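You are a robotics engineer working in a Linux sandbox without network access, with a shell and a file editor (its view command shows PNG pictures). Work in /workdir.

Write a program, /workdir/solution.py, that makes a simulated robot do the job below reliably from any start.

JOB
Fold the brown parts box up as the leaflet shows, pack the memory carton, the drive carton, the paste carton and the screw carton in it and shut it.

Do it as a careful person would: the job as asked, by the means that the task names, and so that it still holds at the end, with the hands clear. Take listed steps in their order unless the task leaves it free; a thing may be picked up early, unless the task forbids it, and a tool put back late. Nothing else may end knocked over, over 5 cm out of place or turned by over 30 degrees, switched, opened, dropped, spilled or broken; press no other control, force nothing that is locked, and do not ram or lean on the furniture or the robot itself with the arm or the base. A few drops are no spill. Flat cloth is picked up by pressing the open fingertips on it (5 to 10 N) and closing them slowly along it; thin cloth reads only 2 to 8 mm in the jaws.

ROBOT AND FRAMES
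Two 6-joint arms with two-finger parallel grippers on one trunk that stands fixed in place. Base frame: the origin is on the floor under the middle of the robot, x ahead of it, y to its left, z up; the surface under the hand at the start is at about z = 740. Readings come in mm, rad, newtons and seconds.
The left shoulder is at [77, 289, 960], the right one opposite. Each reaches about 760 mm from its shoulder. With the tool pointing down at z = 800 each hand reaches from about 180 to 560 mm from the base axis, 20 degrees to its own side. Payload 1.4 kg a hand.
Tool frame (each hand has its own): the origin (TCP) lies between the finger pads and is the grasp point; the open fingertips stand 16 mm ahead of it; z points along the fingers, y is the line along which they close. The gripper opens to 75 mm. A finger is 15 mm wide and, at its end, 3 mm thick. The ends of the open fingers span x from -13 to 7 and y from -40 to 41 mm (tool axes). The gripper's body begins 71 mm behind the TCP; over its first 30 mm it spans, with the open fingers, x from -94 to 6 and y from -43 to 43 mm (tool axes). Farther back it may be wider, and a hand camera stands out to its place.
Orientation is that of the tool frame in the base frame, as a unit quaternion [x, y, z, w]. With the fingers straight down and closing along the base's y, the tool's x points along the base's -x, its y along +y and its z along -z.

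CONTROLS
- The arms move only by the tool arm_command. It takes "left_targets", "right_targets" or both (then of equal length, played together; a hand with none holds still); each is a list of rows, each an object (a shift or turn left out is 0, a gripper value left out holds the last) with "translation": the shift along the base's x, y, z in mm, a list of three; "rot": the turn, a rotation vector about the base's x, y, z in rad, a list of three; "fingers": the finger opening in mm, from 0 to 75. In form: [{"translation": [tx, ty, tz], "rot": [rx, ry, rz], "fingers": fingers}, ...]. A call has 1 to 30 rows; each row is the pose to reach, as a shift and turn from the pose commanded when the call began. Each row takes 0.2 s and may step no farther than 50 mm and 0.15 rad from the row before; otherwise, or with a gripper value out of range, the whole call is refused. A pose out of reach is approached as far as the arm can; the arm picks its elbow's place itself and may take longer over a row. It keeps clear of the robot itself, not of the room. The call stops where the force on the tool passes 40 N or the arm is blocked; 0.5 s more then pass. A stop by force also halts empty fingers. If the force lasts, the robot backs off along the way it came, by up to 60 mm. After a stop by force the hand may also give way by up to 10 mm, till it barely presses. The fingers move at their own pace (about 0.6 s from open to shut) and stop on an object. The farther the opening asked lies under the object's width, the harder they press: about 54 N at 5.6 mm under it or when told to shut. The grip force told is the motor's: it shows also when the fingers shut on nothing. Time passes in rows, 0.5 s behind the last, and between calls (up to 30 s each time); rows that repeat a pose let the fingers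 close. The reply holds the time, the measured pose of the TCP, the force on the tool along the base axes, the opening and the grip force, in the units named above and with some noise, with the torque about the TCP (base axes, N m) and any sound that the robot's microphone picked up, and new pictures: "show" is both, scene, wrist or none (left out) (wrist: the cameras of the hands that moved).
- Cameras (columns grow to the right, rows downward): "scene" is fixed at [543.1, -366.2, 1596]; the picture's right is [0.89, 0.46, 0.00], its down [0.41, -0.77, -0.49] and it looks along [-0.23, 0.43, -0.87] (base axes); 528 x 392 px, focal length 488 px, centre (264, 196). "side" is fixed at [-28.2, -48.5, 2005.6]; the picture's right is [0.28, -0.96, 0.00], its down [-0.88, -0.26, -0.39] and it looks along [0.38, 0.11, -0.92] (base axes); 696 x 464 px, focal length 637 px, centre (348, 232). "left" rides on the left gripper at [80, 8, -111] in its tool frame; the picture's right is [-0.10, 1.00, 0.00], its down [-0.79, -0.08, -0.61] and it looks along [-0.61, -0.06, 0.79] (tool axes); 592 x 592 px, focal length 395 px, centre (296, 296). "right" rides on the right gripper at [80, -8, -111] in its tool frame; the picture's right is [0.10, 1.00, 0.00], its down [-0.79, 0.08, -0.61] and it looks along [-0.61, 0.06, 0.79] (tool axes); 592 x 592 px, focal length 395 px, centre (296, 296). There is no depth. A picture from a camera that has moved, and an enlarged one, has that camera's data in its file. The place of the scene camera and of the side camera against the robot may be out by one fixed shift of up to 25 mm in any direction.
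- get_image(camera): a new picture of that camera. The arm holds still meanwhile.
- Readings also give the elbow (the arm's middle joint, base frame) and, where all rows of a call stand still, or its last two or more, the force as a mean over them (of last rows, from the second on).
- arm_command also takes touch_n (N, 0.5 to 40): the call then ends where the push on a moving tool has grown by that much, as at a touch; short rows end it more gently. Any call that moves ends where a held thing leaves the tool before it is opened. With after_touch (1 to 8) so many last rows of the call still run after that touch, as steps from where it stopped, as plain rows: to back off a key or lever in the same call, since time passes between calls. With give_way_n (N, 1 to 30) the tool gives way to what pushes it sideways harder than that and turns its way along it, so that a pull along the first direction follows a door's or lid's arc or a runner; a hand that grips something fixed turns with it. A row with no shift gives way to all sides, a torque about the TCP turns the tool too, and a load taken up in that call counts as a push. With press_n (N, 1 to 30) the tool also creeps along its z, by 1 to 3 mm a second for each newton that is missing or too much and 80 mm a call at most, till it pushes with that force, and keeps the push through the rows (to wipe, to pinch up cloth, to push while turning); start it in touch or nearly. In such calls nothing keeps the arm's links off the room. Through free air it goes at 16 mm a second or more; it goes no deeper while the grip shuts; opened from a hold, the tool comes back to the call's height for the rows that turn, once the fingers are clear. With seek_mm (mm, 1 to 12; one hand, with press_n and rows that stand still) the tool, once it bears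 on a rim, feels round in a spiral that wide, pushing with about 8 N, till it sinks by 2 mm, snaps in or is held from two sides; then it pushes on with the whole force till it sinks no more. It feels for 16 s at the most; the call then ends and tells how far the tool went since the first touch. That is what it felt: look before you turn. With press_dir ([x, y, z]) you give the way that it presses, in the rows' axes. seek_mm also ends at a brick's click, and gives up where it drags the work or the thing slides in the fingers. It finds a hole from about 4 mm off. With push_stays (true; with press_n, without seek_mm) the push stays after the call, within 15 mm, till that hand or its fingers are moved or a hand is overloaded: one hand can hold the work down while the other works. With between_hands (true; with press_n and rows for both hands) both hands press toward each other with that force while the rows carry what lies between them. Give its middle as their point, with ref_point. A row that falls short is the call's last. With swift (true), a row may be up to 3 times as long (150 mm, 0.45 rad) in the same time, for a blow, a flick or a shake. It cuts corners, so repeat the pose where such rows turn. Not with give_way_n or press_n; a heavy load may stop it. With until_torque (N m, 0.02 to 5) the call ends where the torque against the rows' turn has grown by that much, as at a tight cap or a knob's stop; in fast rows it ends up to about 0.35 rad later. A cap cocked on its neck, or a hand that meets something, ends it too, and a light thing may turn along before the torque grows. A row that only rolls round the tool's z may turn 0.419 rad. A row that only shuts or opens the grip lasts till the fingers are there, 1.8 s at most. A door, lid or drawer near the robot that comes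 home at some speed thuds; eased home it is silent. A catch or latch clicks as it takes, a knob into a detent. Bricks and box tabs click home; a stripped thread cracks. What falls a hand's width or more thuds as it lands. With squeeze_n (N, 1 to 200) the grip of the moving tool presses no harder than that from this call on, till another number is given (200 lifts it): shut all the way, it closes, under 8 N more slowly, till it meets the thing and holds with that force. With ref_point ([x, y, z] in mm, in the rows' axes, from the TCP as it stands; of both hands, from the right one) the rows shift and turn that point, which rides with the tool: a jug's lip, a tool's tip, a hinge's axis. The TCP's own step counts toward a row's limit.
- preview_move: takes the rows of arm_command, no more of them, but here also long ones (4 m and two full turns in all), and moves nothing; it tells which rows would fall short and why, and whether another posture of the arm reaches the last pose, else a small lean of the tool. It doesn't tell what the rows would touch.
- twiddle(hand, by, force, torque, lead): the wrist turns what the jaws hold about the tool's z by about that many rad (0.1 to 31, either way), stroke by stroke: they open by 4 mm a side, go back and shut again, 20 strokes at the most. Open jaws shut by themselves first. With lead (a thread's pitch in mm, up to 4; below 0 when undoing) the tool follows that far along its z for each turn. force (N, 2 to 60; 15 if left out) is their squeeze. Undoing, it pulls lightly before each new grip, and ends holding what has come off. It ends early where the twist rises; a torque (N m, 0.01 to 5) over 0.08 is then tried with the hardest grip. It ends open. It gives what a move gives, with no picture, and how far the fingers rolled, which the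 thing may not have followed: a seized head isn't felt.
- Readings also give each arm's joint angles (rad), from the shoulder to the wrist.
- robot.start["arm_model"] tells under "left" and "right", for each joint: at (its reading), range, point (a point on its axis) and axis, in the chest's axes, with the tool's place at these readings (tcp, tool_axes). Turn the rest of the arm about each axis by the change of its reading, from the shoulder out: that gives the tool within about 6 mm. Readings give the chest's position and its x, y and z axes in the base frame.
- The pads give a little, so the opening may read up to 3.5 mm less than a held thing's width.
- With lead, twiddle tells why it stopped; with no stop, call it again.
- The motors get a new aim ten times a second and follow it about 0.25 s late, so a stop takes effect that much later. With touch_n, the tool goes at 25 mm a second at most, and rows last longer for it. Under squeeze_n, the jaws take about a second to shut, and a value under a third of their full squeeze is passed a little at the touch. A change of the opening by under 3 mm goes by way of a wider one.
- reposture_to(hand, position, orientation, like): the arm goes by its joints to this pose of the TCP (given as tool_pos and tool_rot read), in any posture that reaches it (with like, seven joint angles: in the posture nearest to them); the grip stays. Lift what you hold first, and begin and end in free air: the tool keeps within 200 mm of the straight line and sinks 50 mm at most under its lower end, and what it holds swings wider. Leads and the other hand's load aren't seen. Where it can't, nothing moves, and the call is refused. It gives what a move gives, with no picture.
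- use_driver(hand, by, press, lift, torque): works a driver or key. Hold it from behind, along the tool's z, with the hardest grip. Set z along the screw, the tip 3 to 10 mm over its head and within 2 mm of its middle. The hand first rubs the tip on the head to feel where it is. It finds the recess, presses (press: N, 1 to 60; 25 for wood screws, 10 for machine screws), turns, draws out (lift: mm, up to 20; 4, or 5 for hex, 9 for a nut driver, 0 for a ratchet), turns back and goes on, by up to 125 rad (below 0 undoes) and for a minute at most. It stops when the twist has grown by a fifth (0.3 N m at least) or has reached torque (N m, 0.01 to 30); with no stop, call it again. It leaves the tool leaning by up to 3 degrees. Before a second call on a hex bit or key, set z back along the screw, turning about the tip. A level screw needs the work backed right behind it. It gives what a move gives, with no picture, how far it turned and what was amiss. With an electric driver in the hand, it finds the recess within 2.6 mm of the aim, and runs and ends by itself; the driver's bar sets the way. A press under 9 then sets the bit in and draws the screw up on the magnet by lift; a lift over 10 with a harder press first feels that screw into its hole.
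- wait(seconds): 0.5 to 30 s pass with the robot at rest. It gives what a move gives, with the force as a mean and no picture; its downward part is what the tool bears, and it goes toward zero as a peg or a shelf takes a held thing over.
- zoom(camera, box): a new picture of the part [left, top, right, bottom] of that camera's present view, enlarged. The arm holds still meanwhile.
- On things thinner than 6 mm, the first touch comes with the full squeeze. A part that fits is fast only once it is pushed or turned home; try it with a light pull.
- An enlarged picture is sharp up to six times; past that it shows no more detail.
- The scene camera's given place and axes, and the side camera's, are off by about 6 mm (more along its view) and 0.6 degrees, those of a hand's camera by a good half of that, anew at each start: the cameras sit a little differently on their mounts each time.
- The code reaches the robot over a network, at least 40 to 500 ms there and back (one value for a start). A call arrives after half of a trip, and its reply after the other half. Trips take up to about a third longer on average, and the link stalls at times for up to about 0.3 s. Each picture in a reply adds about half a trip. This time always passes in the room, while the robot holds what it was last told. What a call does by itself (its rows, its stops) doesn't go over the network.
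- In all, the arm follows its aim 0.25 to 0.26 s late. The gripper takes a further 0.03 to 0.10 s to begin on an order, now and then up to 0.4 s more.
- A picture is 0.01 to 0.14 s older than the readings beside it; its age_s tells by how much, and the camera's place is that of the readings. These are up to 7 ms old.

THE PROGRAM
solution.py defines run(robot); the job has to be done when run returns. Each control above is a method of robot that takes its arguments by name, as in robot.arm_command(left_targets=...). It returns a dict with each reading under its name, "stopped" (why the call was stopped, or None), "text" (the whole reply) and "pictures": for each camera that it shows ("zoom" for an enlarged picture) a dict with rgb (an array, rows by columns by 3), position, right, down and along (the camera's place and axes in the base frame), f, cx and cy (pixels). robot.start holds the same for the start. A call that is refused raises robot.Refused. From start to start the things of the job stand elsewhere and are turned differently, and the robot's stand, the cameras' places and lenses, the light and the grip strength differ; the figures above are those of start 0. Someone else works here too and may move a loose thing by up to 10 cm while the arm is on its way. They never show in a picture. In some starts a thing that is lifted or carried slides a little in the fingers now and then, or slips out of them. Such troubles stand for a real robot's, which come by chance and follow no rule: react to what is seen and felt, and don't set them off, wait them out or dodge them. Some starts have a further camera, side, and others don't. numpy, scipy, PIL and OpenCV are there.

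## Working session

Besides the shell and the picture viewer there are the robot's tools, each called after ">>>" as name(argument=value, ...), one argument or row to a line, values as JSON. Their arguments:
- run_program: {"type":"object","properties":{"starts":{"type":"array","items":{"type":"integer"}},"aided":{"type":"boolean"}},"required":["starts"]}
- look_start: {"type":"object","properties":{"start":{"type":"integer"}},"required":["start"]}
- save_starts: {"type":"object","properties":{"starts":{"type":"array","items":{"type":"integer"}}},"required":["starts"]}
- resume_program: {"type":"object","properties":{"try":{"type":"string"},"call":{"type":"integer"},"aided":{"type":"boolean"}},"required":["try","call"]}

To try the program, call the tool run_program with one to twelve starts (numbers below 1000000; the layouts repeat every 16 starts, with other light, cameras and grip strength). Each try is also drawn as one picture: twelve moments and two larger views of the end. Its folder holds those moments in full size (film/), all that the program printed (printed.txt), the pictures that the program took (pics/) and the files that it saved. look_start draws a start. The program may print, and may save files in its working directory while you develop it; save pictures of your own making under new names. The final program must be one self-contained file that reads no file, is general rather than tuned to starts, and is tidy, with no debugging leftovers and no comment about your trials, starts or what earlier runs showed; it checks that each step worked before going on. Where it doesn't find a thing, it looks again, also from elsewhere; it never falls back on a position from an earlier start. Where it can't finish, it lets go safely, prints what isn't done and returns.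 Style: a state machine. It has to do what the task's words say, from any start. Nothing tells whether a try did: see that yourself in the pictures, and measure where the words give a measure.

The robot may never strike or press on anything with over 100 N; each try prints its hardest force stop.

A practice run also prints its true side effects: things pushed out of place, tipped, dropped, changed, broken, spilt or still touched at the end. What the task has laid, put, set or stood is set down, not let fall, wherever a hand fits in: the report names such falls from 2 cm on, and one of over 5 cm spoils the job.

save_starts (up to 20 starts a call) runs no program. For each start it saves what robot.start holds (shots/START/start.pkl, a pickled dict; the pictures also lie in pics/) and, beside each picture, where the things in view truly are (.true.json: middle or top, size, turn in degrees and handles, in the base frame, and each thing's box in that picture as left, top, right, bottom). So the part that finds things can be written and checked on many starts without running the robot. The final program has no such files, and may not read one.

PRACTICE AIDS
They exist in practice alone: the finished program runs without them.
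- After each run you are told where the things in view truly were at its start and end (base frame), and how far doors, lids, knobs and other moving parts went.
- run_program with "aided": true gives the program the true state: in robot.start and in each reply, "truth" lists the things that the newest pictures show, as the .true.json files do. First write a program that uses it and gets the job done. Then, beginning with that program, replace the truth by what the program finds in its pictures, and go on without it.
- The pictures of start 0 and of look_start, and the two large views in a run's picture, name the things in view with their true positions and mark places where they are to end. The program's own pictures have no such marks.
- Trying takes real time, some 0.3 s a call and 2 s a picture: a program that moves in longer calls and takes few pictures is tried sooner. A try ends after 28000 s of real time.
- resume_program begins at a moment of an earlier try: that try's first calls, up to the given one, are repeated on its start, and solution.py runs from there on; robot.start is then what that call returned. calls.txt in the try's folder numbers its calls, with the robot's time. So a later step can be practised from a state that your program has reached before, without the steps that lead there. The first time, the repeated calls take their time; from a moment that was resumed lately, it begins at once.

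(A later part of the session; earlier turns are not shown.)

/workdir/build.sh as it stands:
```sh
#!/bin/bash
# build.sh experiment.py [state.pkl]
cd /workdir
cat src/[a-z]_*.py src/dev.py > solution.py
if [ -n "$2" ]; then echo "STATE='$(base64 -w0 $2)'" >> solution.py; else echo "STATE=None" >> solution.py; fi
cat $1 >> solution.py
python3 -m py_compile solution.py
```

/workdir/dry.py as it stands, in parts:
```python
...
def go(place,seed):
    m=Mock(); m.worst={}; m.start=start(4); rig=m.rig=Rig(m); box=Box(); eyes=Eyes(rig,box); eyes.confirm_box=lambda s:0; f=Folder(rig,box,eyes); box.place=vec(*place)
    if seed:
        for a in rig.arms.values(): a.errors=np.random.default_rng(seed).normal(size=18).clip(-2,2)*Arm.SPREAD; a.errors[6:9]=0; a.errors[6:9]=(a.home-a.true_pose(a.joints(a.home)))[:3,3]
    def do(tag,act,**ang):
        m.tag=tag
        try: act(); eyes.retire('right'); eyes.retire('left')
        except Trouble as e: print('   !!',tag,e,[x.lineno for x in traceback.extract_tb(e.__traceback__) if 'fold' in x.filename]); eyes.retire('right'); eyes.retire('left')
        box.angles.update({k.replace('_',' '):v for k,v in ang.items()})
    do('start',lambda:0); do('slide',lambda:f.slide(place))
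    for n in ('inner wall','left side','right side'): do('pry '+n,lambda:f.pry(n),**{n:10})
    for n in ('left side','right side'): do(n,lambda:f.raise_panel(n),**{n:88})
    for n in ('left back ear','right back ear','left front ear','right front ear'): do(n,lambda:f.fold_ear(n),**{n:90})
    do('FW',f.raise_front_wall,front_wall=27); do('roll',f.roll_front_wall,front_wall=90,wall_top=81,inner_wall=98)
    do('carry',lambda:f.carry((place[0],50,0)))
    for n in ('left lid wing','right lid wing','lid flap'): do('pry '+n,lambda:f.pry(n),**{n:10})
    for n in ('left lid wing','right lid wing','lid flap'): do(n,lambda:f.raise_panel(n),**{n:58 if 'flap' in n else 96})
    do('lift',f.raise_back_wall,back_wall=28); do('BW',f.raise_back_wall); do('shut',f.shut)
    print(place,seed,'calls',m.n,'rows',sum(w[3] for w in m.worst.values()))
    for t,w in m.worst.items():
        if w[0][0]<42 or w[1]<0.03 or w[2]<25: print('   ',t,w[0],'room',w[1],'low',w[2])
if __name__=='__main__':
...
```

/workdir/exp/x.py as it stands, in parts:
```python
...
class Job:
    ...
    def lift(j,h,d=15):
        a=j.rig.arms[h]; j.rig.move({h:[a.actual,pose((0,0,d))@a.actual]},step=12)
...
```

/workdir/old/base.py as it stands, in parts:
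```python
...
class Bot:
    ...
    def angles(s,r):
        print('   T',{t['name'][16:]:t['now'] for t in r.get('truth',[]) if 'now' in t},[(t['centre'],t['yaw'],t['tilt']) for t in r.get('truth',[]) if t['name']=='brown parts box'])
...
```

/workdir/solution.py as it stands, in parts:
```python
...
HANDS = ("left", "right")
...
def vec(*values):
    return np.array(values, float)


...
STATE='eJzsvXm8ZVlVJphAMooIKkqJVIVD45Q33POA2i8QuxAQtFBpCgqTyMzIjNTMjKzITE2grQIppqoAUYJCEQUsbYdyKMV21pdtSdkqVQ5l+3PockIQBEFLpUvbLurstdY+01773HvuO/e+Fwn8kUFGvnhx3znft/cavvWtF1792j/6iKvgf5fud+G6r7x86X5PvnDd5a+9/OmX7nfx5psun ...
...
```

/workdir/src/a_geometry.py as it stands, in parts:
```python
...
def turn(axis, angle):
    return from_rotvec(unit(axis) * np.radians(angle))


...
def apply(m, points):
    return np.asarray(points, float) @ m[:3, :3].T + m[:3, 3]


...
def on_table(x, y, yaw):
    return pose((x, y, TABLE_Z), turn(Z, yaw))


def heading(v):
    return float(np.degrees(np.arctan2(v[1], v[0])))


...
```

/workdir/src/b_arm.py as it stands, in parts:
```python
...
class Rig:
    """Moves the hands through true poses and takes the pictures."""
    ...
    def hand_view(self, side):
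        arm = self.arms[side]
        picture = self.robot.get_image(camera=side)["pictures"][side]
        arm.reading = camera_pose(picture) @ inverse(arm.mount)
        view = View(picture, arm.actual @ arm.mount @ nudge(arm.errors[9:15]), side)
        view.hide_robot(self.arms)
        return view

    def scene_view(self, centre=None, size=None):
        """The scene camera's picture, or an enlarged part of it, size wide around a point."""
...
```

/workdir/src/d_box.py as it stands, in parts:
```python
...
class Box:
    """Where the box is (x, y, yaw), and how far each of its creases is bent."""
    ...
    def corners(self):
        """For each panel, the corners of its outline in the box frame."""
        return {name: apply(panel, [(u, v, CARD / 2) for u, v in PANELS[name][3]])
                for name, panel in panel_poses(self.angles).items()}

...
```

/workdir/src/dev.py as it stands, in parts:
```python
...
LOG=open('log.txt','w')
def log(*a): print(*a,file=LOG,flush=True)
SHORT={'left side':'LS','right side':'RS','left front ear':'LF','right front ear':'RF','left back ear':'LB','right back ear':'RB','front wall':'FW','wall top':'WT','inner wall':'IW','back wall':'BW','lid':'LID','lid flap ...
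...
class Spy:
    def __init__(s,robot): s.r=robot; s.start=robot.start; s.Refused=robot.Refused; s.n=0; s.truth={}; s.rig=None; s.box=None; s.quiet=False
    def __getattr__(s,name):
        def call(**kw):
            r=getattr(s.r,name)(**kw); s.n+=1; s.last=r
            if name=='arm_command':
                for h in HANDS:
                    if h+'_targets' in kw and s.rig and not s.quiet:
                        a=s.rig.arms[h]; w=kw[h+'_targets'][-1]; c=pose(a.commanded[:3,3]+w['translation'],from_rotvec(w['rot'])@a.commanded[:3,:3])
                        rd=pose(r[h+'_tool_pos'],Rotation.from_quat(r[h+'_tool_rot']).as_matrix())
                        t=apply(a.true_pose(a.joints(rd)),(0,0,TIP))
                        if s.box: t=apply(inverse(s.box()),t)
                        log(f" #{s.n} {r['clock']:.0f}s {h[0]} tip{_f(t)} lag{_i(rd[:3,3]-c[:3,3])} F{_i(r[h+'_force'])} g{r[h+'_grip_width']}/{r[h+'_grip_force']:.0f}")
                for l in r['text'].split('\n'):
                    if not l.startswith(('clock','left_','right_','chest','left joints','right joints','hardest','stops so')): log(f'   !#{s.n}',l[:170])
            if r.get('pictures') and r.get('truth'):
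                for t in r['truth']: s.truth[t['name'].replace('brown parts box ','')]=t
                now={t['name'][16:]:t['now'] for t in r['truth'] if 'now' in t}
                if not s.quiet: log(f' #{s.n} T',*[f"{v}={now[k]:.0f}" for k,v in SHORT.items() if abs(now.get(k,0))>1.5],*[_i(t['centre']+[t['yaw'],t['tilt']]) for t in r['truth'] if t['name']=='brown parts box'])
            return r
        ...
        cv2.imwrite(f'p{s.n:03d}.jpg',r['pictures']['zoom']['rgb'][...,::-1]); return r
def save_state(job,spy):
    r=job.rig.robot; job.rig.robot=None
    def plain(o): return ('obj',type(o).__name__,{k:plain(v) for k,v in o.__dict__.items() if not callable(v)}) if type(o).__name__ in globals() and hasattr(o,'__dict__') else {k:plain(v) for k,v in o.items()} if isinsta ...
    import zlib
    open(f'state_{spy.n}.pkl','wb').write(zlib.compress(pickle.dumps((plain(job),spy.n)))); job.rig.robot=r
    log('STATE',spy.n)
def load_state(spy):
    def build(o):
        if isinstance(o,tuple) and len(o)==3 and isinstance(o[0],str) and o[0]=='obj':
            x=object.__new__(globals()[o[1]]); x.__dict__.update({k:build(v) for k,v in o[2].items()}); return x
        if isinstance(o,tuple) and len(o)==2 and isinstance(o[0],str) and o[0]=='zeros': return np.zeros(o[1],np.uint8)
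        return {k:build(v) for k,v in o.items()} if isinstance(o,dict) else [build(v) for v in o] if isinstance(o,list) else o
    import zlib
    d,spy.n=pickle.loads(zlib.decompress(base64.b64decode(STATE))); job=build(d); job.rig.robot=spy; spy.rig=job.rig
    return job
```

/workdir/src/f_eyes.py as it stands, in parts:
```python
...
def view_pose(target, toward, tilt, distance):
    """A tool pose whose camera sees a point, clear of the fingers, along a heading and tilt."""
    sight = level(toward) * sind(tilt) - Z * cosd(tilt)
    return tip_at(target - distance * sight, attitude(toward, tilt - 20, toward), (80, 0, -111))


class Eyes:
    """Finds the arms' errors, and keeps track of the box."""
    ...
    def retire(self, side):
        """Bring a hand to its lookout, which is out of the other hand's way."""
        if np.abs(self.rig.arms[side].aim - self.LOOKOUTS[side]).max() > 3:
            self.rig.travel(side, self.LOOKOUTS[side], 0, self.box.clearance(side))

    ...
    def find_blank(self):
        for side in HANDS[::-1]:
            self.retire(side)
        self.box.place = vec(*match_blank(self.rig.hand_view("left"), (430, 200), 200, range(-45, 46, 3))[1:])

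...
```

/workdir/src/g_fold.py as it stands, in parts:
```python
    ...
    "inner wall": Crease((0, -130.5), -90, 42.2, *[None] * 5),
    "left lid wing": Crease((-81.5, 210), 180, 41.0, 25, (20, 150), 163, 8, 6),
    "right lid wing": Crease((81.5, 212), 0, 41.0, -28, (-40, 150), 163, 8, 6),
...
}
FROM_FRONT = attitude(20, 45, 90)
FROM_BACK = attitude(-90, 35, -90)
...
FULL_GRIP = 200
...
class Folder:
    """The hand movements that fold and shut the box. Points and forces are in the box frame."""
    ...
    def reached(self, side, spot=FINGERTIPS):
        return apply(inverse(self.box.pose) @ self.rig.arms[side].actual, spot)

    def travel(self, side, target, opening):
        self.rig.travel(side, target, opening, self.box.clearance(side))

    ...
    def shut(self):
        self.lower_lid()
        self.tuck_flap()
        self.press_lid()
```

```bash
cd /workdir && sed -i 's/^FROM_FRONT = attitude(20, 45, 90)/FROM_FRONT = attitude(20, 45, 79)/; s/25, (20, 150), 163/25, (10, 148), 163/' src/g_fold.py && cat > src/i_job.py <<'E'
# ---------------------------------------------------------------- the job

# A state acts, and looks again, until its goal is reached or its tries are used up.
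State = namedtuple("State", "goal reached act tries")


class Job:
    """The state machine."""

    def __init__(self, robot):
        self.rig, self.box = Rig(robot), Box()
        self.eyes = Eyes(self.rig, self.box)
        self.folder = Folder(self.rig, self.box, self.eyes)
        self.surveyed = self.calibrated = False
        self.current = 0

    def states(self):
        folder = self.folder

        def bend(goal, name, least, act, tries=4):
            return State(goal.format(name), lambda: self.box.angles[name] >= least, act, tries)

        def move(goal, y, act):
            return State(goal, lambda: self.lies_at(y), lambda: act((self.work_x, y, 0)), 5)

        return [
            State("find the things", lambda: self.surveyed, self.survey, 3),
            move("lay the blank straight", FOLD_Y, folder.slide),
            State("measure the hands against the blank", lambda: self.calibrated, self.calibrate, 3),
            *(bend("loosen the {}", name, 5, partial(folder.pry, name))
              for name in ("inner wall", "left side", "right side")),
            *(bend("raise the {}", name, 85, partial(folder.raise_panel, name), 6) for name in ("left side", "right side")),
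            *(bend("fold in the {}", f"{side} {end} ear", least, partial(folder.fold_ear, f"{side} {end} ear"))
              for end, least in (("back", 78), ("front", 85)) for side in HANDS),
            bend("raise the {}", "front wall", 15, folder.raise_front_wall),
            State("lock the inner wall", lambda: self.box.angles["front wall"] > 82 and "click" in self.rig.heard,
                  folder.roll_front_wall, 4),
            move("bring the lid into reach", PACK_Y, folder.carry),
            *(bend("loosen the {}", name, 5, partial(folder.pry, name))
              for name in ("left lid wing", "right lid wing", "lid flap")),
            *(bend("crease the {}", name, least, partial(folder.raise_panel, name), 6)
              for name, least in (("left lid wing", 90), ("right lid wing", 90), ("lid flap", 45))),
            bend("raise the {}", "back wall", 39, folder.raise_back_wall, 5),
            bend("shut the {}", "lid", 85, folder.shut),
        ]

    def survey(self):
        self.eyes.find_blank()
        self.eyes.calibrate(3)
        self.surveyed = True

    def calibrate(self):
        self.calibrated = self.eyes.calibrate(7)

    def lies_at(self, y):
        return bool((np.abs(self.box.place - (self.work_x, y, 0)) < (8, 12, 3)).all())

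    def let_go(self):
        """Open whatever grips, ease off and rise."""
        for side, arm in self.rig.arms.items():
            if arm.width > 1.5:
                self.rig.move({side: [(arm.actual, min(75, arm.width + 12))]}, rest=2, squeeze_n=FULL_GRIP)
            self.rig.lift(side, 15)

    def attempt(self, state):
        try:
            state.act()
        except (Trouble, self.rig.robot.Refused) as trouble:
            print(f"While trying to {state.goal}: {trouble}")
            self.let_go()
        self.eyes.look()

    def run(self):
        states = self.states()
        while self.current < len(states):
            state, tries = states[self.current], 0
            while not state.reached():
                if tries == state.tries:
                    print("Not done: " + ", ".join(state.goal for state in states[self.current:]))
                    return
                self.attempt(state)
                tries += 1
            self.current += 1
        print("The box is folded, packed and shut.")


FOLD_Y, PACK_Y = 160.0, 50.0


def run(robot):
    Job(robot).run()
E
cat > exp/aid.py <<'E'
def keep(spy,tag,views,**more):
    D=[dict(jpg=cv2.imencode('.jpg',v.rgb,[1,96,cv2.IMWRITE_JPEG_SAMPLING_FACTOR,cv2.IMWRITE_JPEG_SAMPLING_FACTOR_444])[1],clear=cv2.imencode('.png',v.clear)[1],pose=v.pose,f=v.f,centre=v.centre,side=v.side) for v in views]
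    pickle.dump(dict(views=D,truth=dict(spy.truth),fresh=set(spy.fresh),**more),open(f'd_{spy.n:04d}_{tag}.pkl','wb'))
def true_box(spy):
    t=spy.truth; b=t['brown parts box']
    a=[np.array(x['axis']) for k,x in t.items() if k in spy.fresh and k in('front wall','back wall','lid','wall top','lid flap','inner wall')]
    return vec(*b['centre'][:2],heading(a[0]*np.sign(a[0][0])) if a else b['yaw']),{k:t[k]['now'] for k in SHORT if k in t}
def show(ang): return ' '.join(f'{v}={ang[k]:.0f}' for k,v in SHORT.items() if abs(ang.get(k,0))>2)
def run(robot):
    spy=Spy(robot); spy.quiet=True
    if STATE: j=load_state(spy)
    else: j=Job(spy); spy.rig=j.rig
    spy.box=lambda:j.box.pose
    def look(e):
        for h in HANDS[::-1]: e.retire(h)
        spy.fresh=set(); V=[e.rig.hand_view(h) for h in HANDS]+[e.rig.scene_view(apply(e.box.pose,(0,50,0)),420)]
        for k in SHORT:
            if k not in spy.fresh and (k in j.goal or 'lid' in k and 'back wall' in j.goal): e.rig.scene_view(apply(e.box.pose,e.box.corners()[k].mean(0)),160)
        p,ang=true_box(spy)
        if j.current<3 and 'lay' not in j.goal: j.off=apply(on_table(0,0,-p[2]),(*(e.box.place-p)[:2],0))*(1,1,0)+(e.box.place-p)*Z; log('off',j.off,e.misfits,*[a.errors for a in e.rig.arms.values()])
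        p=p+turn(Z,p[2])@j.off
        keep(spy,'box',V,before=(e.box.place.copy(),dict(e.box.angles)),place=p,angles=ang,goal=j.goal)
        e.box.place=p; e.box.angles.update(ang); log(f"#{spy.n} {spy.last['clock']:.0f}s",j.goal,'->',p,show(ang))
        if j.current==0:
            V=[]
            for P in (view_pose(vec(400,-70,740),45,28,420),view_pose(vec(600,-110,740),20,38,430)):
                e.rig.travel('right',P); V.append(e.rig.hand_view('right'))
            e.retire('right'); V.append(e.rig.scene_view()); keep(spy,'table',V,place=p)
            j.work_x=395 if p[0]<445 else 435
    Eyes.look=look
    att=Job.attempt
    def attempt(s,state):
        if STOP and STOP in state.goal: raise StopIteration
        s.goal=state.goal; spy.quiet=not(LOUD and LOUD in state.goal); att(s,state); save_state(s,spy)
    Job.attempt=attempt
    globals()['print']=lambda *a,**k: __import__('builtins').print(*a,file=LOG,flush=True)
    try: j.run()
    except StopIteration: pass
    except Exception: log(traceback.format_exc())
E
python3 - <<'E'
s=open('src/dev.py').read()
s=s.replace("s.quiet=False\n    def __getattr__","s.quiet=False; s.fresh=set()\n    def __getattr__")
s=s.replace("s.truth[t['name'].replace('brown parts box ','')]=t\n","s.truth[t['name'].replace('brown parts box ','')]=t; s.fresh.add(t['name'].replace('brown parts box ',''))\n")
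a=s.index('def save_state')
s=s[:a]+'''def save_state(job,spy):
    import zlib
    seen={}
    def plain(o):
        if o is spy: return ('spy',)
        if type(o).__name__ in globals() and hasattr(o,'__dict__'):
            if id(o) in seen: return ('ref',id(o))
            seen[id(o)]=1; return ('obj',type(o).__name__,id(o),{k:plain(v) for k,v in o.__dict__.items() if not callable(v)})
        return {k:plain(v) for k,v in o.items()} if isinstance(o,dict) else [plain(v) for v in o] if isinstance(o,list) else o
    open(f'state_{spy.n}.pkl','wb').write(zlib.compress(pickle.dumps((plain(job),spy.n,spy.truth))))
def load_state(spy):
    import zlib
    made={}
    def build(o):
        if isinstance(o,tuple) and o and isinstance(o[0],str):
            if o[0]=='spy': return spy
            if o[0]=='ref': return made[o[1]]
            if o[0]=='obj':
                x=made[o[2]]=object.__new__(globals()[o[1]]); x.__dict__.update({k:build(v) for k,v in o[3].items()}); return x
        return {k:build(v) for k,v in o.items()} if isinstance(o,dict) else [build(v) for v in o] if isinstance(o,list) else o
    d,spy.n,spy.truth=pickle.loads(zlib.decompress(base64.b64decode(STATE))); job=build(d); spy.rig=job.rig
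    return job
'''
open('src/dev.py','w').write(s)
E
cat > go.sh <<'E'
#!/bin/bash
# [STOP=goal] [LOUD=goal] go.sh [runPrefix stateN]
cd /workdir; (echo "STOP='$STOP'; LOUD='$LOUD'"; cat exp/aid.py) > exp/x.py; ./build.sh exp/x.py ${1:+$(ls runs/$1*/state_$2.pkl)}
E
sed -i 's/ or w\[2\]<25//' dry.py; python3 dry.py "[((387,172,3),1),((443,148,-3),2),((443,172,3),3)]"; ./go.sh
```

```text
   !! right back ear the left hand can't reach [496. 300. 829.] [176, 57]
(387, 172, 3) 1 calls 246 rows 1917
    right front ear (29, 'body', 'cam') room 0.237 low 41
    roll (22, 'f1', 'body') room 0.339 low 41
    carry (27, 'body', 'j4') room 0.18 low 92
    right lid wing (30, 'f1', 'j5') room 0.201 low -6
    lid flap (35, 'f1', 'j5') room 0.339 low -7
    BW (34, 'f1', 'br') room 0.093 low 32
    shut (21, 'f1', 'body') room 0.091 low 49
   !! pry inner wall the left hand can't reach [435.  -4. 765.] [103, 64]
   !! pry right side the left hand can't reach [556. 184. 765.] [103, 64]
   !! right side the left hand can't reach [561. 188. 767.] [156, 134, 57]
   !! right back ear the left hand can't reach [565. 263. 765.] [176, 57]
   !! left lid wing the right hand can't reach [451. 187. 760.] [155, 70, 64]
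   !! right lid wing the left hand can't reach [546. 265. 767.] [156, 134, 57]
   !! lid flap the right hand can't reach [441. 199. 760.] [155, 70, 64]
(443, 148, -3) 2 calls 192 rows 1580
    start (80, 'j5', 'j5') room -0.033 low 294
    pry inner wall (89, 'fore', 'f1') room -0.18 low 147
    pry left side (145, 'j4', 'f2') room -0.049 low 27
    pry right side (197, 'f1', 'f2') room -0.182 low 142
    right front ear (16, 'body', 'cam') room -0.18 low 35
    FW (40, 'f1', 'f2') room -0.18 low 35
    roll (21, 'f1', 'body') room -0.18 low 35
    carry (62, 'f1', 'j4') room -0.18 low 86
    pry left lid wing (208, 'body', 'f2') room 0.014 low 28
    pry right lid wing (212, 'body', 'body') room -0.259 low 8
    left lid wing (106, 'f1', 'j4') room -0.18 low 89
    lid flap (92, 'f1', 'j4') room -0.18 low 89
    lift (35, 'j5', 'j4') room 0.088 low 26
    BW (24, 'f1', 'br') room -0.11 low 26
    shut (14, 'f1', 'body') room -0.066 low 47
   !! right back ear the left hand can't reach [552. 300. 829.] [176, 57]
   !! right front ear the right hand can't reach [546.  49. 847.] [176, 57]
   !! FW the right hand can't reach [535.  94. 863.] [192, 57]
(443, 172, 3) 3 calls 226 rows 1767
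    roll (36, 'f1', 'body') room 0.303 low 46
    shut (36, 'f1', 'body') room 0.101 low 47
```

```bash
cd /workdir; ls; wc -l src/*.py exp/*.py *.py
```

```text
__pycache__
an.py
an2.py
build.sh
dry.py
exp
fits.pkl
go.sh
lay.py
lib.py
mont.py
old
pics
rect.py
runs
s2.py
s3.py
shots
show.sh
solution.py
src
srch.py
start0
   137 src/a_geometry.py
   245 src/b_arm.py
    84 src/c_view.py
   234 src/d_box.py
    74 src/dev.py
    70 src/f_eyes.py
   326 src/g_fold.py
    91 src/i_job.py
    39 exp/aid.py
   132 exp/e1.py
     6 exp/e2.py
    65 exp/e3.py
    13 exp/keep.py
    29 exp/roll1.py
    40 exp/x.py
    30 an.py
     8 an2.py
    42 dry.py
    19 lay.py
     4 lib.py
    14 mont.py
    22 rect.py
    22 s2.py
    43 s3.py
  1302 solution.py
    28 srch.py
  3119 total
```

```bash
cd /workdir; cat src/a_geometry.py src/b_arm.py src/c_view.py
```

```text
"""Fold the brown parts box, pack the four cartons in it and shut it.

Lengths are in mm and angles in degrees, except joint angles and rotation vectors (rad).
A pose is a 4 x 4 matrix. "World" is the base frame with the table top at z = TABLE_Z.
"""
import math
from collections import namedtuple
from contextlib import contextmanager
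from functools import partial

import cv2
import numpy as np
from scipy.spatial.transform import Rotation

TABLE_Z = 740.0
TIP = 16.0  # the fingertips stand this far ahead of the TCP
FINGERTIPS = (0.0, 0.0, TIP)
HANDS = ("left", "right")
OTHER = {"left": "right", "right": "left"}
X, Y, Z = np.eye(3)
DOWN = np.diag([-1.0, 1.0, -1.0])


class Trouble(Exception):
    """A step could not be done or did not have its effect."""


# ---------------------------------------------------------------- geometry

def vec(*values):
    return np.array(values, float)


def unit(v):
    v = np.asarray(v, float)
    return v / (np.linalg.norm(v, axis=-1, keepdims=True) + 1e-12)


def sind(angle):
    return np.sin(np.radians(angle))


def cosd(angle):
    return np.cos(np.radians(angle))


def wrap(angle, period=360.0):
    return (angle + period / 2) % period - period / 2


def from_rotvec(v):
    return cv2.Rodrigues(np.array(v, float))[0]


def to_rotvec(rot):
    return Rotation.from_matrix(rot).as_rotvec()


def angle_of(m):
    return math.degrees(math.acos(max(-1.0, min(1.0, (np.trace(m[:3, :3]) - 1) / 2))))


def turn(axis, angle):
    return from_rotvec(unit(axis) * np.radians(angle))


def pose(position=(0, 0, 0), rot=np.eye(3)):
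    m = np.eye(4)
    m[:3, :3] = rot
    m[:3, 3] = position
    return m


def inverse(m):
    return pose(-m[:3, :3].T @ m[:3, 3], m[:3, :3].T)


def apply(m, points):
    return np.asarray(points, float) @ m[:3, :3].T + m[:3, 3]


def about(point, rot):
    """The pose that turns space by rot about a point."""
    point = np.asarray(point, float)
    return pose(point - rot @ point, rot)


def nudge(six):
    """A pose from a shift and a rotation vector in degrees."""
    return pose(six[:3], from_rotvec(np.radians(six[3:6])))


def on_table(x, y, yaw):
    return pose((x, y, TABLE_Z), turn(Z, yaw))


def heading(v):
    return float(np.degrees(np.arctan2(v[1], v[0])))


def level(angle):
    """The level unit vector of a heading."""
    return vec(cosd(angle), sind(angle), 0)


def blend(a, b, share):
    rot = from_rotvec(share * to_rotvec(b[:3, :3] @ a[:3, :3].T)) @ a[:3, :3]
    return pose(a[:3, 3] + share * (b[:3, 3] - a[:3, 3]), rot)


def attitude(yaw, lean=0.0, toward=0.0):
    """Fingers down, turned by yaw, then leant so that they point toward a heading."""
    return turn(vec(sind(toward), -cosd(toward), 0), lean) @ turn(Z, yaw) @ DOWN


def astride(outward, camera, lean=0.0, inward=0.0):
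    """Fingers that close along the heading outward, with the camera to its left (1) or right (-1).

    They point toward the camera's side by lean, and against the heading by inward.
    """
    return turn(level(outward + 90), inward) @ attitude(outward - 90 * camera, lean, outward + 90 * camera)


def tip_at(point, rot, spot=FINGERTIPS):
    """The tool pose that puts a spot of the tool (by default the fingertips) on a point."""
    return pose(np.asarray(point, float) - rot @ np.asarray(spot, float), rot)


def block(xs, ys, zs):
    return np.array([(x, y, z) for x in xs for y in ys for z in zs], float)


def jacobian(function, x, step=0.01):
    value = function(x)
    return value, np.array([(function(x + step * e) - value) / step for e in np.eye(len(x))]).T


# ---------------------------------------------------------------- arms

class Arm:
    """Kinematics of one arm, and how its true pose differs from the one that it reads."""

    JOINTS = [0, 1, 3, 4, 5, 6]
    # Spread of the errors: joint offsets, base shift, camera mount, sag under the arm's weight.
    SPREAD = vec(0.7, 0.7, 0.7, 3, 3, 3, 20, 20, 12, 3, 3, 6, 0.4, 0.4, 0.4, 0.5, 0.5, 0.5)
    STIFFNESS = vec(350, 400, 330, 13, 13.5, 9)  # of the joints, N m / rad
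    SHOULDER, UPPER, FORE, CRANK, WRIST = 20.0, 264.0, 252.3, 0.2402, 73.9
    HAND = vec(44.0, 0.0, 166.3)  # the TCP as seen from the middle of the wrist
    WALL = 412.0  # the wrist goes no farther left than this, where the room's wall may be near

    def __init__(self, side, start):
        model = start["arm_model"][side]
        points = np.array(model["point"]) + start["chest position"]
        self.side = side
        self.base = np.round(vec(*points[0, :2], points[1, 2]))
        self.limits = np.array(model["range"])[self.JOINTS]
        self.errors = np.zeros(len(self.SPREAD))
        self.note(start)
        self.home = self.commanded = self.reading
        self.opening = self.width
        self.doubt = 0.0  # how little the commanded pose is known, after a call was cut short
        self.mount = inverse(self.reading) @ camera_pose(start["pictures"][side])

    def note(self, reply):
        side = self.side
        self.reading = pose(reply[side + "_tool_pos"],
                            Rotation.from_quat(reply[side + "_tool_rot"]).as_matrix())
        self.force = np.array(reply[side + "_force"])
        self.width = reply[side + "_grip_width"]

    def skeleton(self, q):
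        """The places of shoulder, elbow, wrist pitch and wrist, and the tool's pose."""
        out = vec(math.cos(q[0]), -math.sin(q[0]), 0)
        across = vec(-out[1], out[0], 0)
        pitch = q[1] + q[2] + q[3]
        points = [self.base + self.SHOULDER * out]
        for length, angle in ((self.UPPER, q[1]), (self.FORE, q[1] + q[2] - self.CRANK), (self.WRIST, pitch)):
            link = math.sin(angle) * out + math.cos(angle) * Z
            points.append(points[-1] + length * link)
        x = math.cos(pitch) * out - math.sin(pitch) * Z
        y = math.sin(q[4]) * across + math.cos(q[4]) * link
        z = math.sin(q[4]) * link - math.cos(q[4]) * across
        rot = np.array([math.cos(q[5]) * x - math.sin(q[5]) * y, math.sin(q[5]) * x + math.cos(q[5]) * y, z]).T
        return np.array(points), pose(points[-1] + rot @ self.HAND, rot)

    def forward(self, q):
        return self.skeleton(q)[1]

    def joints(self, tool):
        """Joint angles for a tool pose; beyond its reach the arm is stretched out."""
        x, _, z = tool[:3, :3].T
        wrist = apply(tool, -self.HAND) - self.base
        out = unit(wrist * (1, 1, 0))
        pitch = math.atan2(z @ out, z[2]) % (2 * np.pi)
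        ahead = wrist @ out - self.SHOULDER - self.WRIST * math.sin(pitch)
        up = wrist[2] - self.WRIST * math.cos(pitch)
        bend = (ahead ** 2 + up ** 2 - self.UPPER ** 2 - self.FORE ** 2) / (2 * self.UPPER * self.FORE)
        bend = math.acos(max(-1.0, min(1.0, bend)))
        lift = math.atan2(ahead, up) - math.atan2(self.FORE * math.sin(bend),
                                                  self.UPPER + self.FORE * math.cos(bend))
        unrolled = math.cos(pitch) * out - math.sin(pitch) * Z
        return vec(-math.atan2(out[1], out[0]), lift, bend + self.CRANK, pitch - lift - bend - self.CRANK,
                   math.acos(max(-1.0, min(1.0, z[0] * out[1] - z[1] * out[0]))),
                   math.atan2(tool[:3, 1] @ unrolled, x @ unrolled))

    def offsets(self, q, errors):
        hand = (self.WRIST + 36 * math.sin(q[4])) * math.sin(q[1] + q[2] + q[3])
        fore = hand + self.FORE * math.sin(q[1] + q[2] - self.CRANK)
        levers = vec((fore + self.UPPER * math.sin(q[1])) / 400, fore / 300, hand / 150)
        return np.radians(errors[:6] + vec(0, *(errors[15:18] * levers), 0, 0))

    def true_pose(self, q, errors=None):
        """Where the tool truly is when the joints read q."""
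        errors = self.errors if errors is None else errors
        return pose(errors[6:9]) @ self.forward(q + self.offsets(q, errors))

    def joints_for(self, target):
        """The joint readings that put the tool at a true pose."""
        q = self.joints(pose(-self.errors[6:9]) @ target)
        return q - self.offsets(q - np.radians(self.errors[:6]), self.errors)

    def room(self, target):
        """How far the joints stay from their ends at a true pose; below 0 it is out of reach."""
        read = self.joints_for(target)
        both = np.array([read, read + self.offsets(read, self.errors)])
        return min((both - self.limits[:, 0]).min(), (self.limits[:, 1] - both).min(), both[:, 2].min() - 0.42,
                   (self.WALL - apply(target, -self.HAND)[1]) / 200)

    def slopes(self, q, spot):
        """How a spot of the tool moves with each joint."""
        return jacobian(lambda angles: apply(self.forward(angles), spot), q, 1e-4)[1]

    def pushing(self, target, force, spot=FINGERTIPS):
        """The pose to ask for so that a spot of the tool, held up at target, pushes with a force."""
        q = self.joints_for(target)
        give = np.asarray(force, float) @ self.slopes(q, spot) / 1000 / self.STIFFNESS
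        return target @ inverse(self.forward(q)) @ self.forward(q + give)

    @property
    def actual(self):
        return self.true_pose(self.joints(self.reading))

    @property
    def aim(self):
        return self.true_pose(self.joints(self.commanded))


class Rig:
    """Moves the hands through true poses and takes the pictures."""

    def __init__(self, robot):
        self.robot = robot
        self.arms = {side: Arm(side, robot.start) for side in HANDS}
        self.scene = robot.start["pictures"]["scene"]
        self.scene_fix = np.eye(4)
        self.heard = ""

    def rows(self, ways, step, swing):
        """Cut ways into rows of (pose as read, opening). A waypoint is a pose, an opening or both."""
        arms = self.arms
        now = {side: (arms[side].aim, arms[side].opening) for side in ways}
        rows = {side: [] for side in ways}
        for index in range(max(map(len, ways.values()))):
            goals, count = {}, 1
            for side, way in ways.items():
                target, opening = now[side]
                point = way[index] if index < len(way) else ()
                for item in point if isinstance(point, tuple) else (point,):
                    if np.ndim(item):
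                        target = item
                    else:
                        opening = float(item)
                goals[side] = target, opening
                change = inverse(now[side][0]) @ target
                count = max(count, np.linalg.norm(change[:3, 3]) / step, angle_of(change) / swing)
            count = math.ceil(count - 1e-6)
            for side, (target, opening) in goals.items():
                for k in range(1, count + 1):
                    between = blend(now[side][0], target, k / count)
                    if arms[side].room(between) < min(0.0, arms[side].room(now[side][0]) - 1e-3):
                        raise Trouble(f"the {side} hand can't reach {np.round(target[:3, 3])}")
                    rows[side].append((arms[side].forward(arms[side].joints_for(between)), opening))
            now = goals
        return rows

    def move(self, ways, step=35.0, swing=7.5, rest=0, **options):
        """Play the hands' ways together, and repeat the last row rest times."""
        rows = self.rows(ways, step, swing)
        rows = {side: way + way[-1:] * rest for side, way in rows.items()}
        for first in range(0, len(next(iter(rows.values()))), 30):
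            self.send({side: way[first:first + 30] for side, way in rows.items()}, options)

    def send(self, rows, options):
        call = dict(options)
        for side, way in rows.items():
            origin = self.arms[side].commanded
            call[side + "_targets"] = [
                {"translation": (target[:3, 3] - origin[:3, 3]).tolist(),
                 "rot": to_rotvec(target[:3, :3] @ origin[:3, :3].T).tolist(),
                 "fingers": float(np.clip(opening, 0, 75))} for target, opening in way]
        reply = self.robot.arm_command(**call)
        self.heard += reply["text"]
        whole = not reply["stopped"] and "out of reach" not in reply["text"]
        for side, arm in self.arms.items():
            arm.note(reply)
            if side in rows:
                arm.commanded, arm.opening = rows[side][-1]
            if reply["stopped"] or (side in rows and not whole):
                arm.commanded, arm.doubt = arm.reading, 1.0
        if not whole:
            raise Trouble(f"a move of the {' and '.join(rows)} hand was cut short")

    def wait(self, seconds):
        reply = self.robot.wait(seconds=seconds)
        for arm in self.arms.values():
            arm.note(reply)

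    def lift(self, side, height):
        """Ease off and go straight up from where the hand has got to."""
        now = self.arms[side].actual
        self.move({side: [now, self.raised(side, now, height)]}, step=12)

    def raised(self, side, low, height):
        """A pose that much higher, leant outward as far as the arm needs to reach it."""
        arm, high = self.arms[side], pose(height * Z) @ low
        axis = np.cross(high[:3, 3] - arm.base, Z)
        for lean in range(0, 40, 3):
            leant = about(apply(high, FINGERTIPS), turn(axis, lean)) @ high
            if arm.room(leant) >= min(0.05, arm.room(low)):
                return leant
        return high

    def swing_way(self, side, begin, end):
        """Poses from one to another with the joints turning evenly, the tips no lower than the ends."""
        arm = self.arms[side]
        first, last = arm.joints_for(begin), arm.joints_for(end)
        lowest = min(apply(begin, FINGERTIPS)[2], apply(end, FINGERTIPS)[2])
        for count in range(1, 90):
            way = [arm.true_pose(q) for q in np.linspace(first, last, count + 1)]
            changes = [inverse(a) @ b for a, b in zip(way, way[1:])]
            if all(np.linalg.norm(c[:3, 3]) < 33 and angle_of(c) < 7.4 for c in changes):
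                break
        raised = [pose(Z * max(0.0, lowest - apply(p, FINGERTIPS)[2])) @ p for p in way]
        return [a if arm.room(a) >= 0 else b for a, b in zip(raised, way)][1:]

    def travel(self, side, target, opening=None, height=75.0):
        """Rise to a height over the table, cross over and come down to a pose in free air."""
        arm = self.arms[side]
        begin, end = (self.raised(side, low, max(0.0, TABLE_Z + height - apply(low, FINGERTIPS)[2]))
                      for low in (arm.aim, target))
        opening = arm.opening if opening is None else opening
        way = [begin] + [(p, opening) for p in self.swing_way(side, begin, end)] + [target]
        self.move({side: way})
        if arm.doubt > 0.2:
            arm.commanded = blend(arm.commanded, arm.reading, arm.doubt)
            arm.doubt /= 1 + arm.doubt

    def hand_view(self, side):
        arm = self.arms[side]
        picture = self.robot.get_image(camera=side)["pictures"][side]
        arm.reading = camera_pose(picture) @ inverse(arm.mount)
        view = View(picture, arm.actual @ arm.mount @ nudge(arm.errors[9:15]), side)
        view.hide_robot(self.arms)
        return view

    def scene_view(self, centre=None, size=None):
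        """The scene camera's picture, or an enlarged part of it, size wide around a point."""
        where = camera_pose(self.scene) @ self.scene_fix
        if centre is None:
            picture = self.robot.get_image(camera="scene")["pictures"]["scene"]
        else:
            whole = vec(*self.scene["rgb"].shape[1::-1])
            pixel, depth = View(self.scene, where).project(centre)
            half = whole / 2 * min(1.0, size * self.scene["f"] / depth / whole[1])
            pixel = np.clip(pixel, half, whole - half)
            box = [int(round(v)) for v in (*(pixel - half), *(pixel + half))]
            picture = self.robot.zoom(camera="scene", box=box)["pictures"]["zoom"]
        view = View(picture, where)
        view.hide_robot(self.arms)
        return view


# ---------------------------------------------------------------- pictures

def camera_pose(picture):
    axes = np.c_[picture["right"], picture["down"], picture["along"]]
    return pose(picture["position"], Rotation.from_matrix(axes).as_matrix())


def gripper_solids(width):
    """Convex pieces of a gripper in its tool frame; the last two are its motor and its camera."""
    sections = ((16, -5, 3), (-8, -28, 7), (-36, -56, 18), (-48, -94, 23), (-62, -94, 23))
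    solids = []
    for sign in (-1, 1):
        rings = [block((back, 6.5), (sign * width / 2, sign * (width / 2 + thick)), (z,))
                 for z, back, thick in sections]
        solids += [np.r_[a, b] for a, b in zip(rings, rings[1:])]
    reach = max(43, width / 2 + 23)
    return solids + [block((-94, 6), (-reach, reach), (-66, -57)), block((-94, 6), (-43, 43), (-82, -62)),
                     block((-74, -15), (-29, 29), (-185, -82)), block((-15, 100), (-20, 20), (-130, -100))]


class View:
    """A picture with the true pose of its camera."""

    def __init__(self, picture, where, side=None):
        self.rgb = picture["rgb"]
        self.pose = where
        self.side = side
        self.f = picture["f"]
        self.centre = vec(picture["cx"], picture["cy"]) - 0.5
        self.smooth = cv2.GaussianBlur(self.rgb.astype(np.float32), (0, 0), 0.7)
        red, _, blue = cv2.split(self.smooth)
        self.brown = (red - blue) / (red + blue + 20)
        self.clear = np.ones(self.rgb.shape[:2], np.uint8)

    def project(self, points):
        """Pixels and depths of world points."""
        return self.project_local(apply(inverse(self.pose), points))

    def project_local(self, points):
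        depth = points[..., 2]
        return self.centre + self.f * points[..., :2] / np.maximum(depth, 5.0)[..., None], depth

    def on_level(self, pixels, z):
        """The world points at height z that these pixels show."""
        pixels = (np.asarray(pixels, float) - self.centre) / self.f
        rays = np.concatenate([pixels, np.ones_like(pixels[..., :1])], -1) @ self.pose[:3, :3].T
        return self.pose[:3, 3] + rays * ((z - self.pose[2, 3]) / np.minimum(rays[..., 2:], -1e-3))

    def hide_robot(self, arms):
        """Mark the pixels that the arms cover."""
        for side, arm in arms.items():
            own, tool = side == self.side, arm.actual
            solids = [apply(tool, solid) for solid in gripper_solids(arm.width)]
            if own:
                solids = solids[:-2]
            else:
                joints = arm.skeleton(arm.joints(tool))[0]
                ball = block((-32, 32), (-32, 32), (-32, 32))
                solids += [np.r_[a + ball, b + ball] for a, b in zip(joints, joints[1:])]
            for solid in solids:
                pixels, depth = self.project(solid)
                if (depth > 15).sum() > 2:
                    hull = cv2.convexHull(np.clip(pixels[depth > 15], -9000, 9000).astype(np.int32))
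                    cv2.fillConvexPoly(self.clear, hull, 0)
                    rim = (4 if own else 8) * self.f / max(depth.mean(), 100)
                    cv2.polylines(self.clear, [hull], True, 0, int(rim) + 1)

    @staticmethod
    def sample(image, pixels, border=cv2.BORDER_REPLICATE):
        grid = np.asarray(pixels, np.float32)
        flat = grid.reshape(len(grid), -1, 2)
        values = cv2.remap(image, flat[..., 0], flat[..., 1], cv2.INTER_LINEAR, borderMode=border)
        return values.reshape(grid.shape[:-1] + image.shape[2:])

    def shows(self, points):
        pixels, depth = self.project(points)
        return (depth > 25) & (self.sample(self.clear, pixels, cv2.BORDER_CONSTANT) > 0)

    def from_above(self, image, xs, ys, z):
        """An image laid out on a level grid (rows along y), and where the grid is in view."""
        grid = np.stack([*np.meshgrid(xs, ys), np.full((len(ys), len(xs)), z)], -1)
        return self.sample(image, self.project(grid)[0]), self.shows(grid)
```

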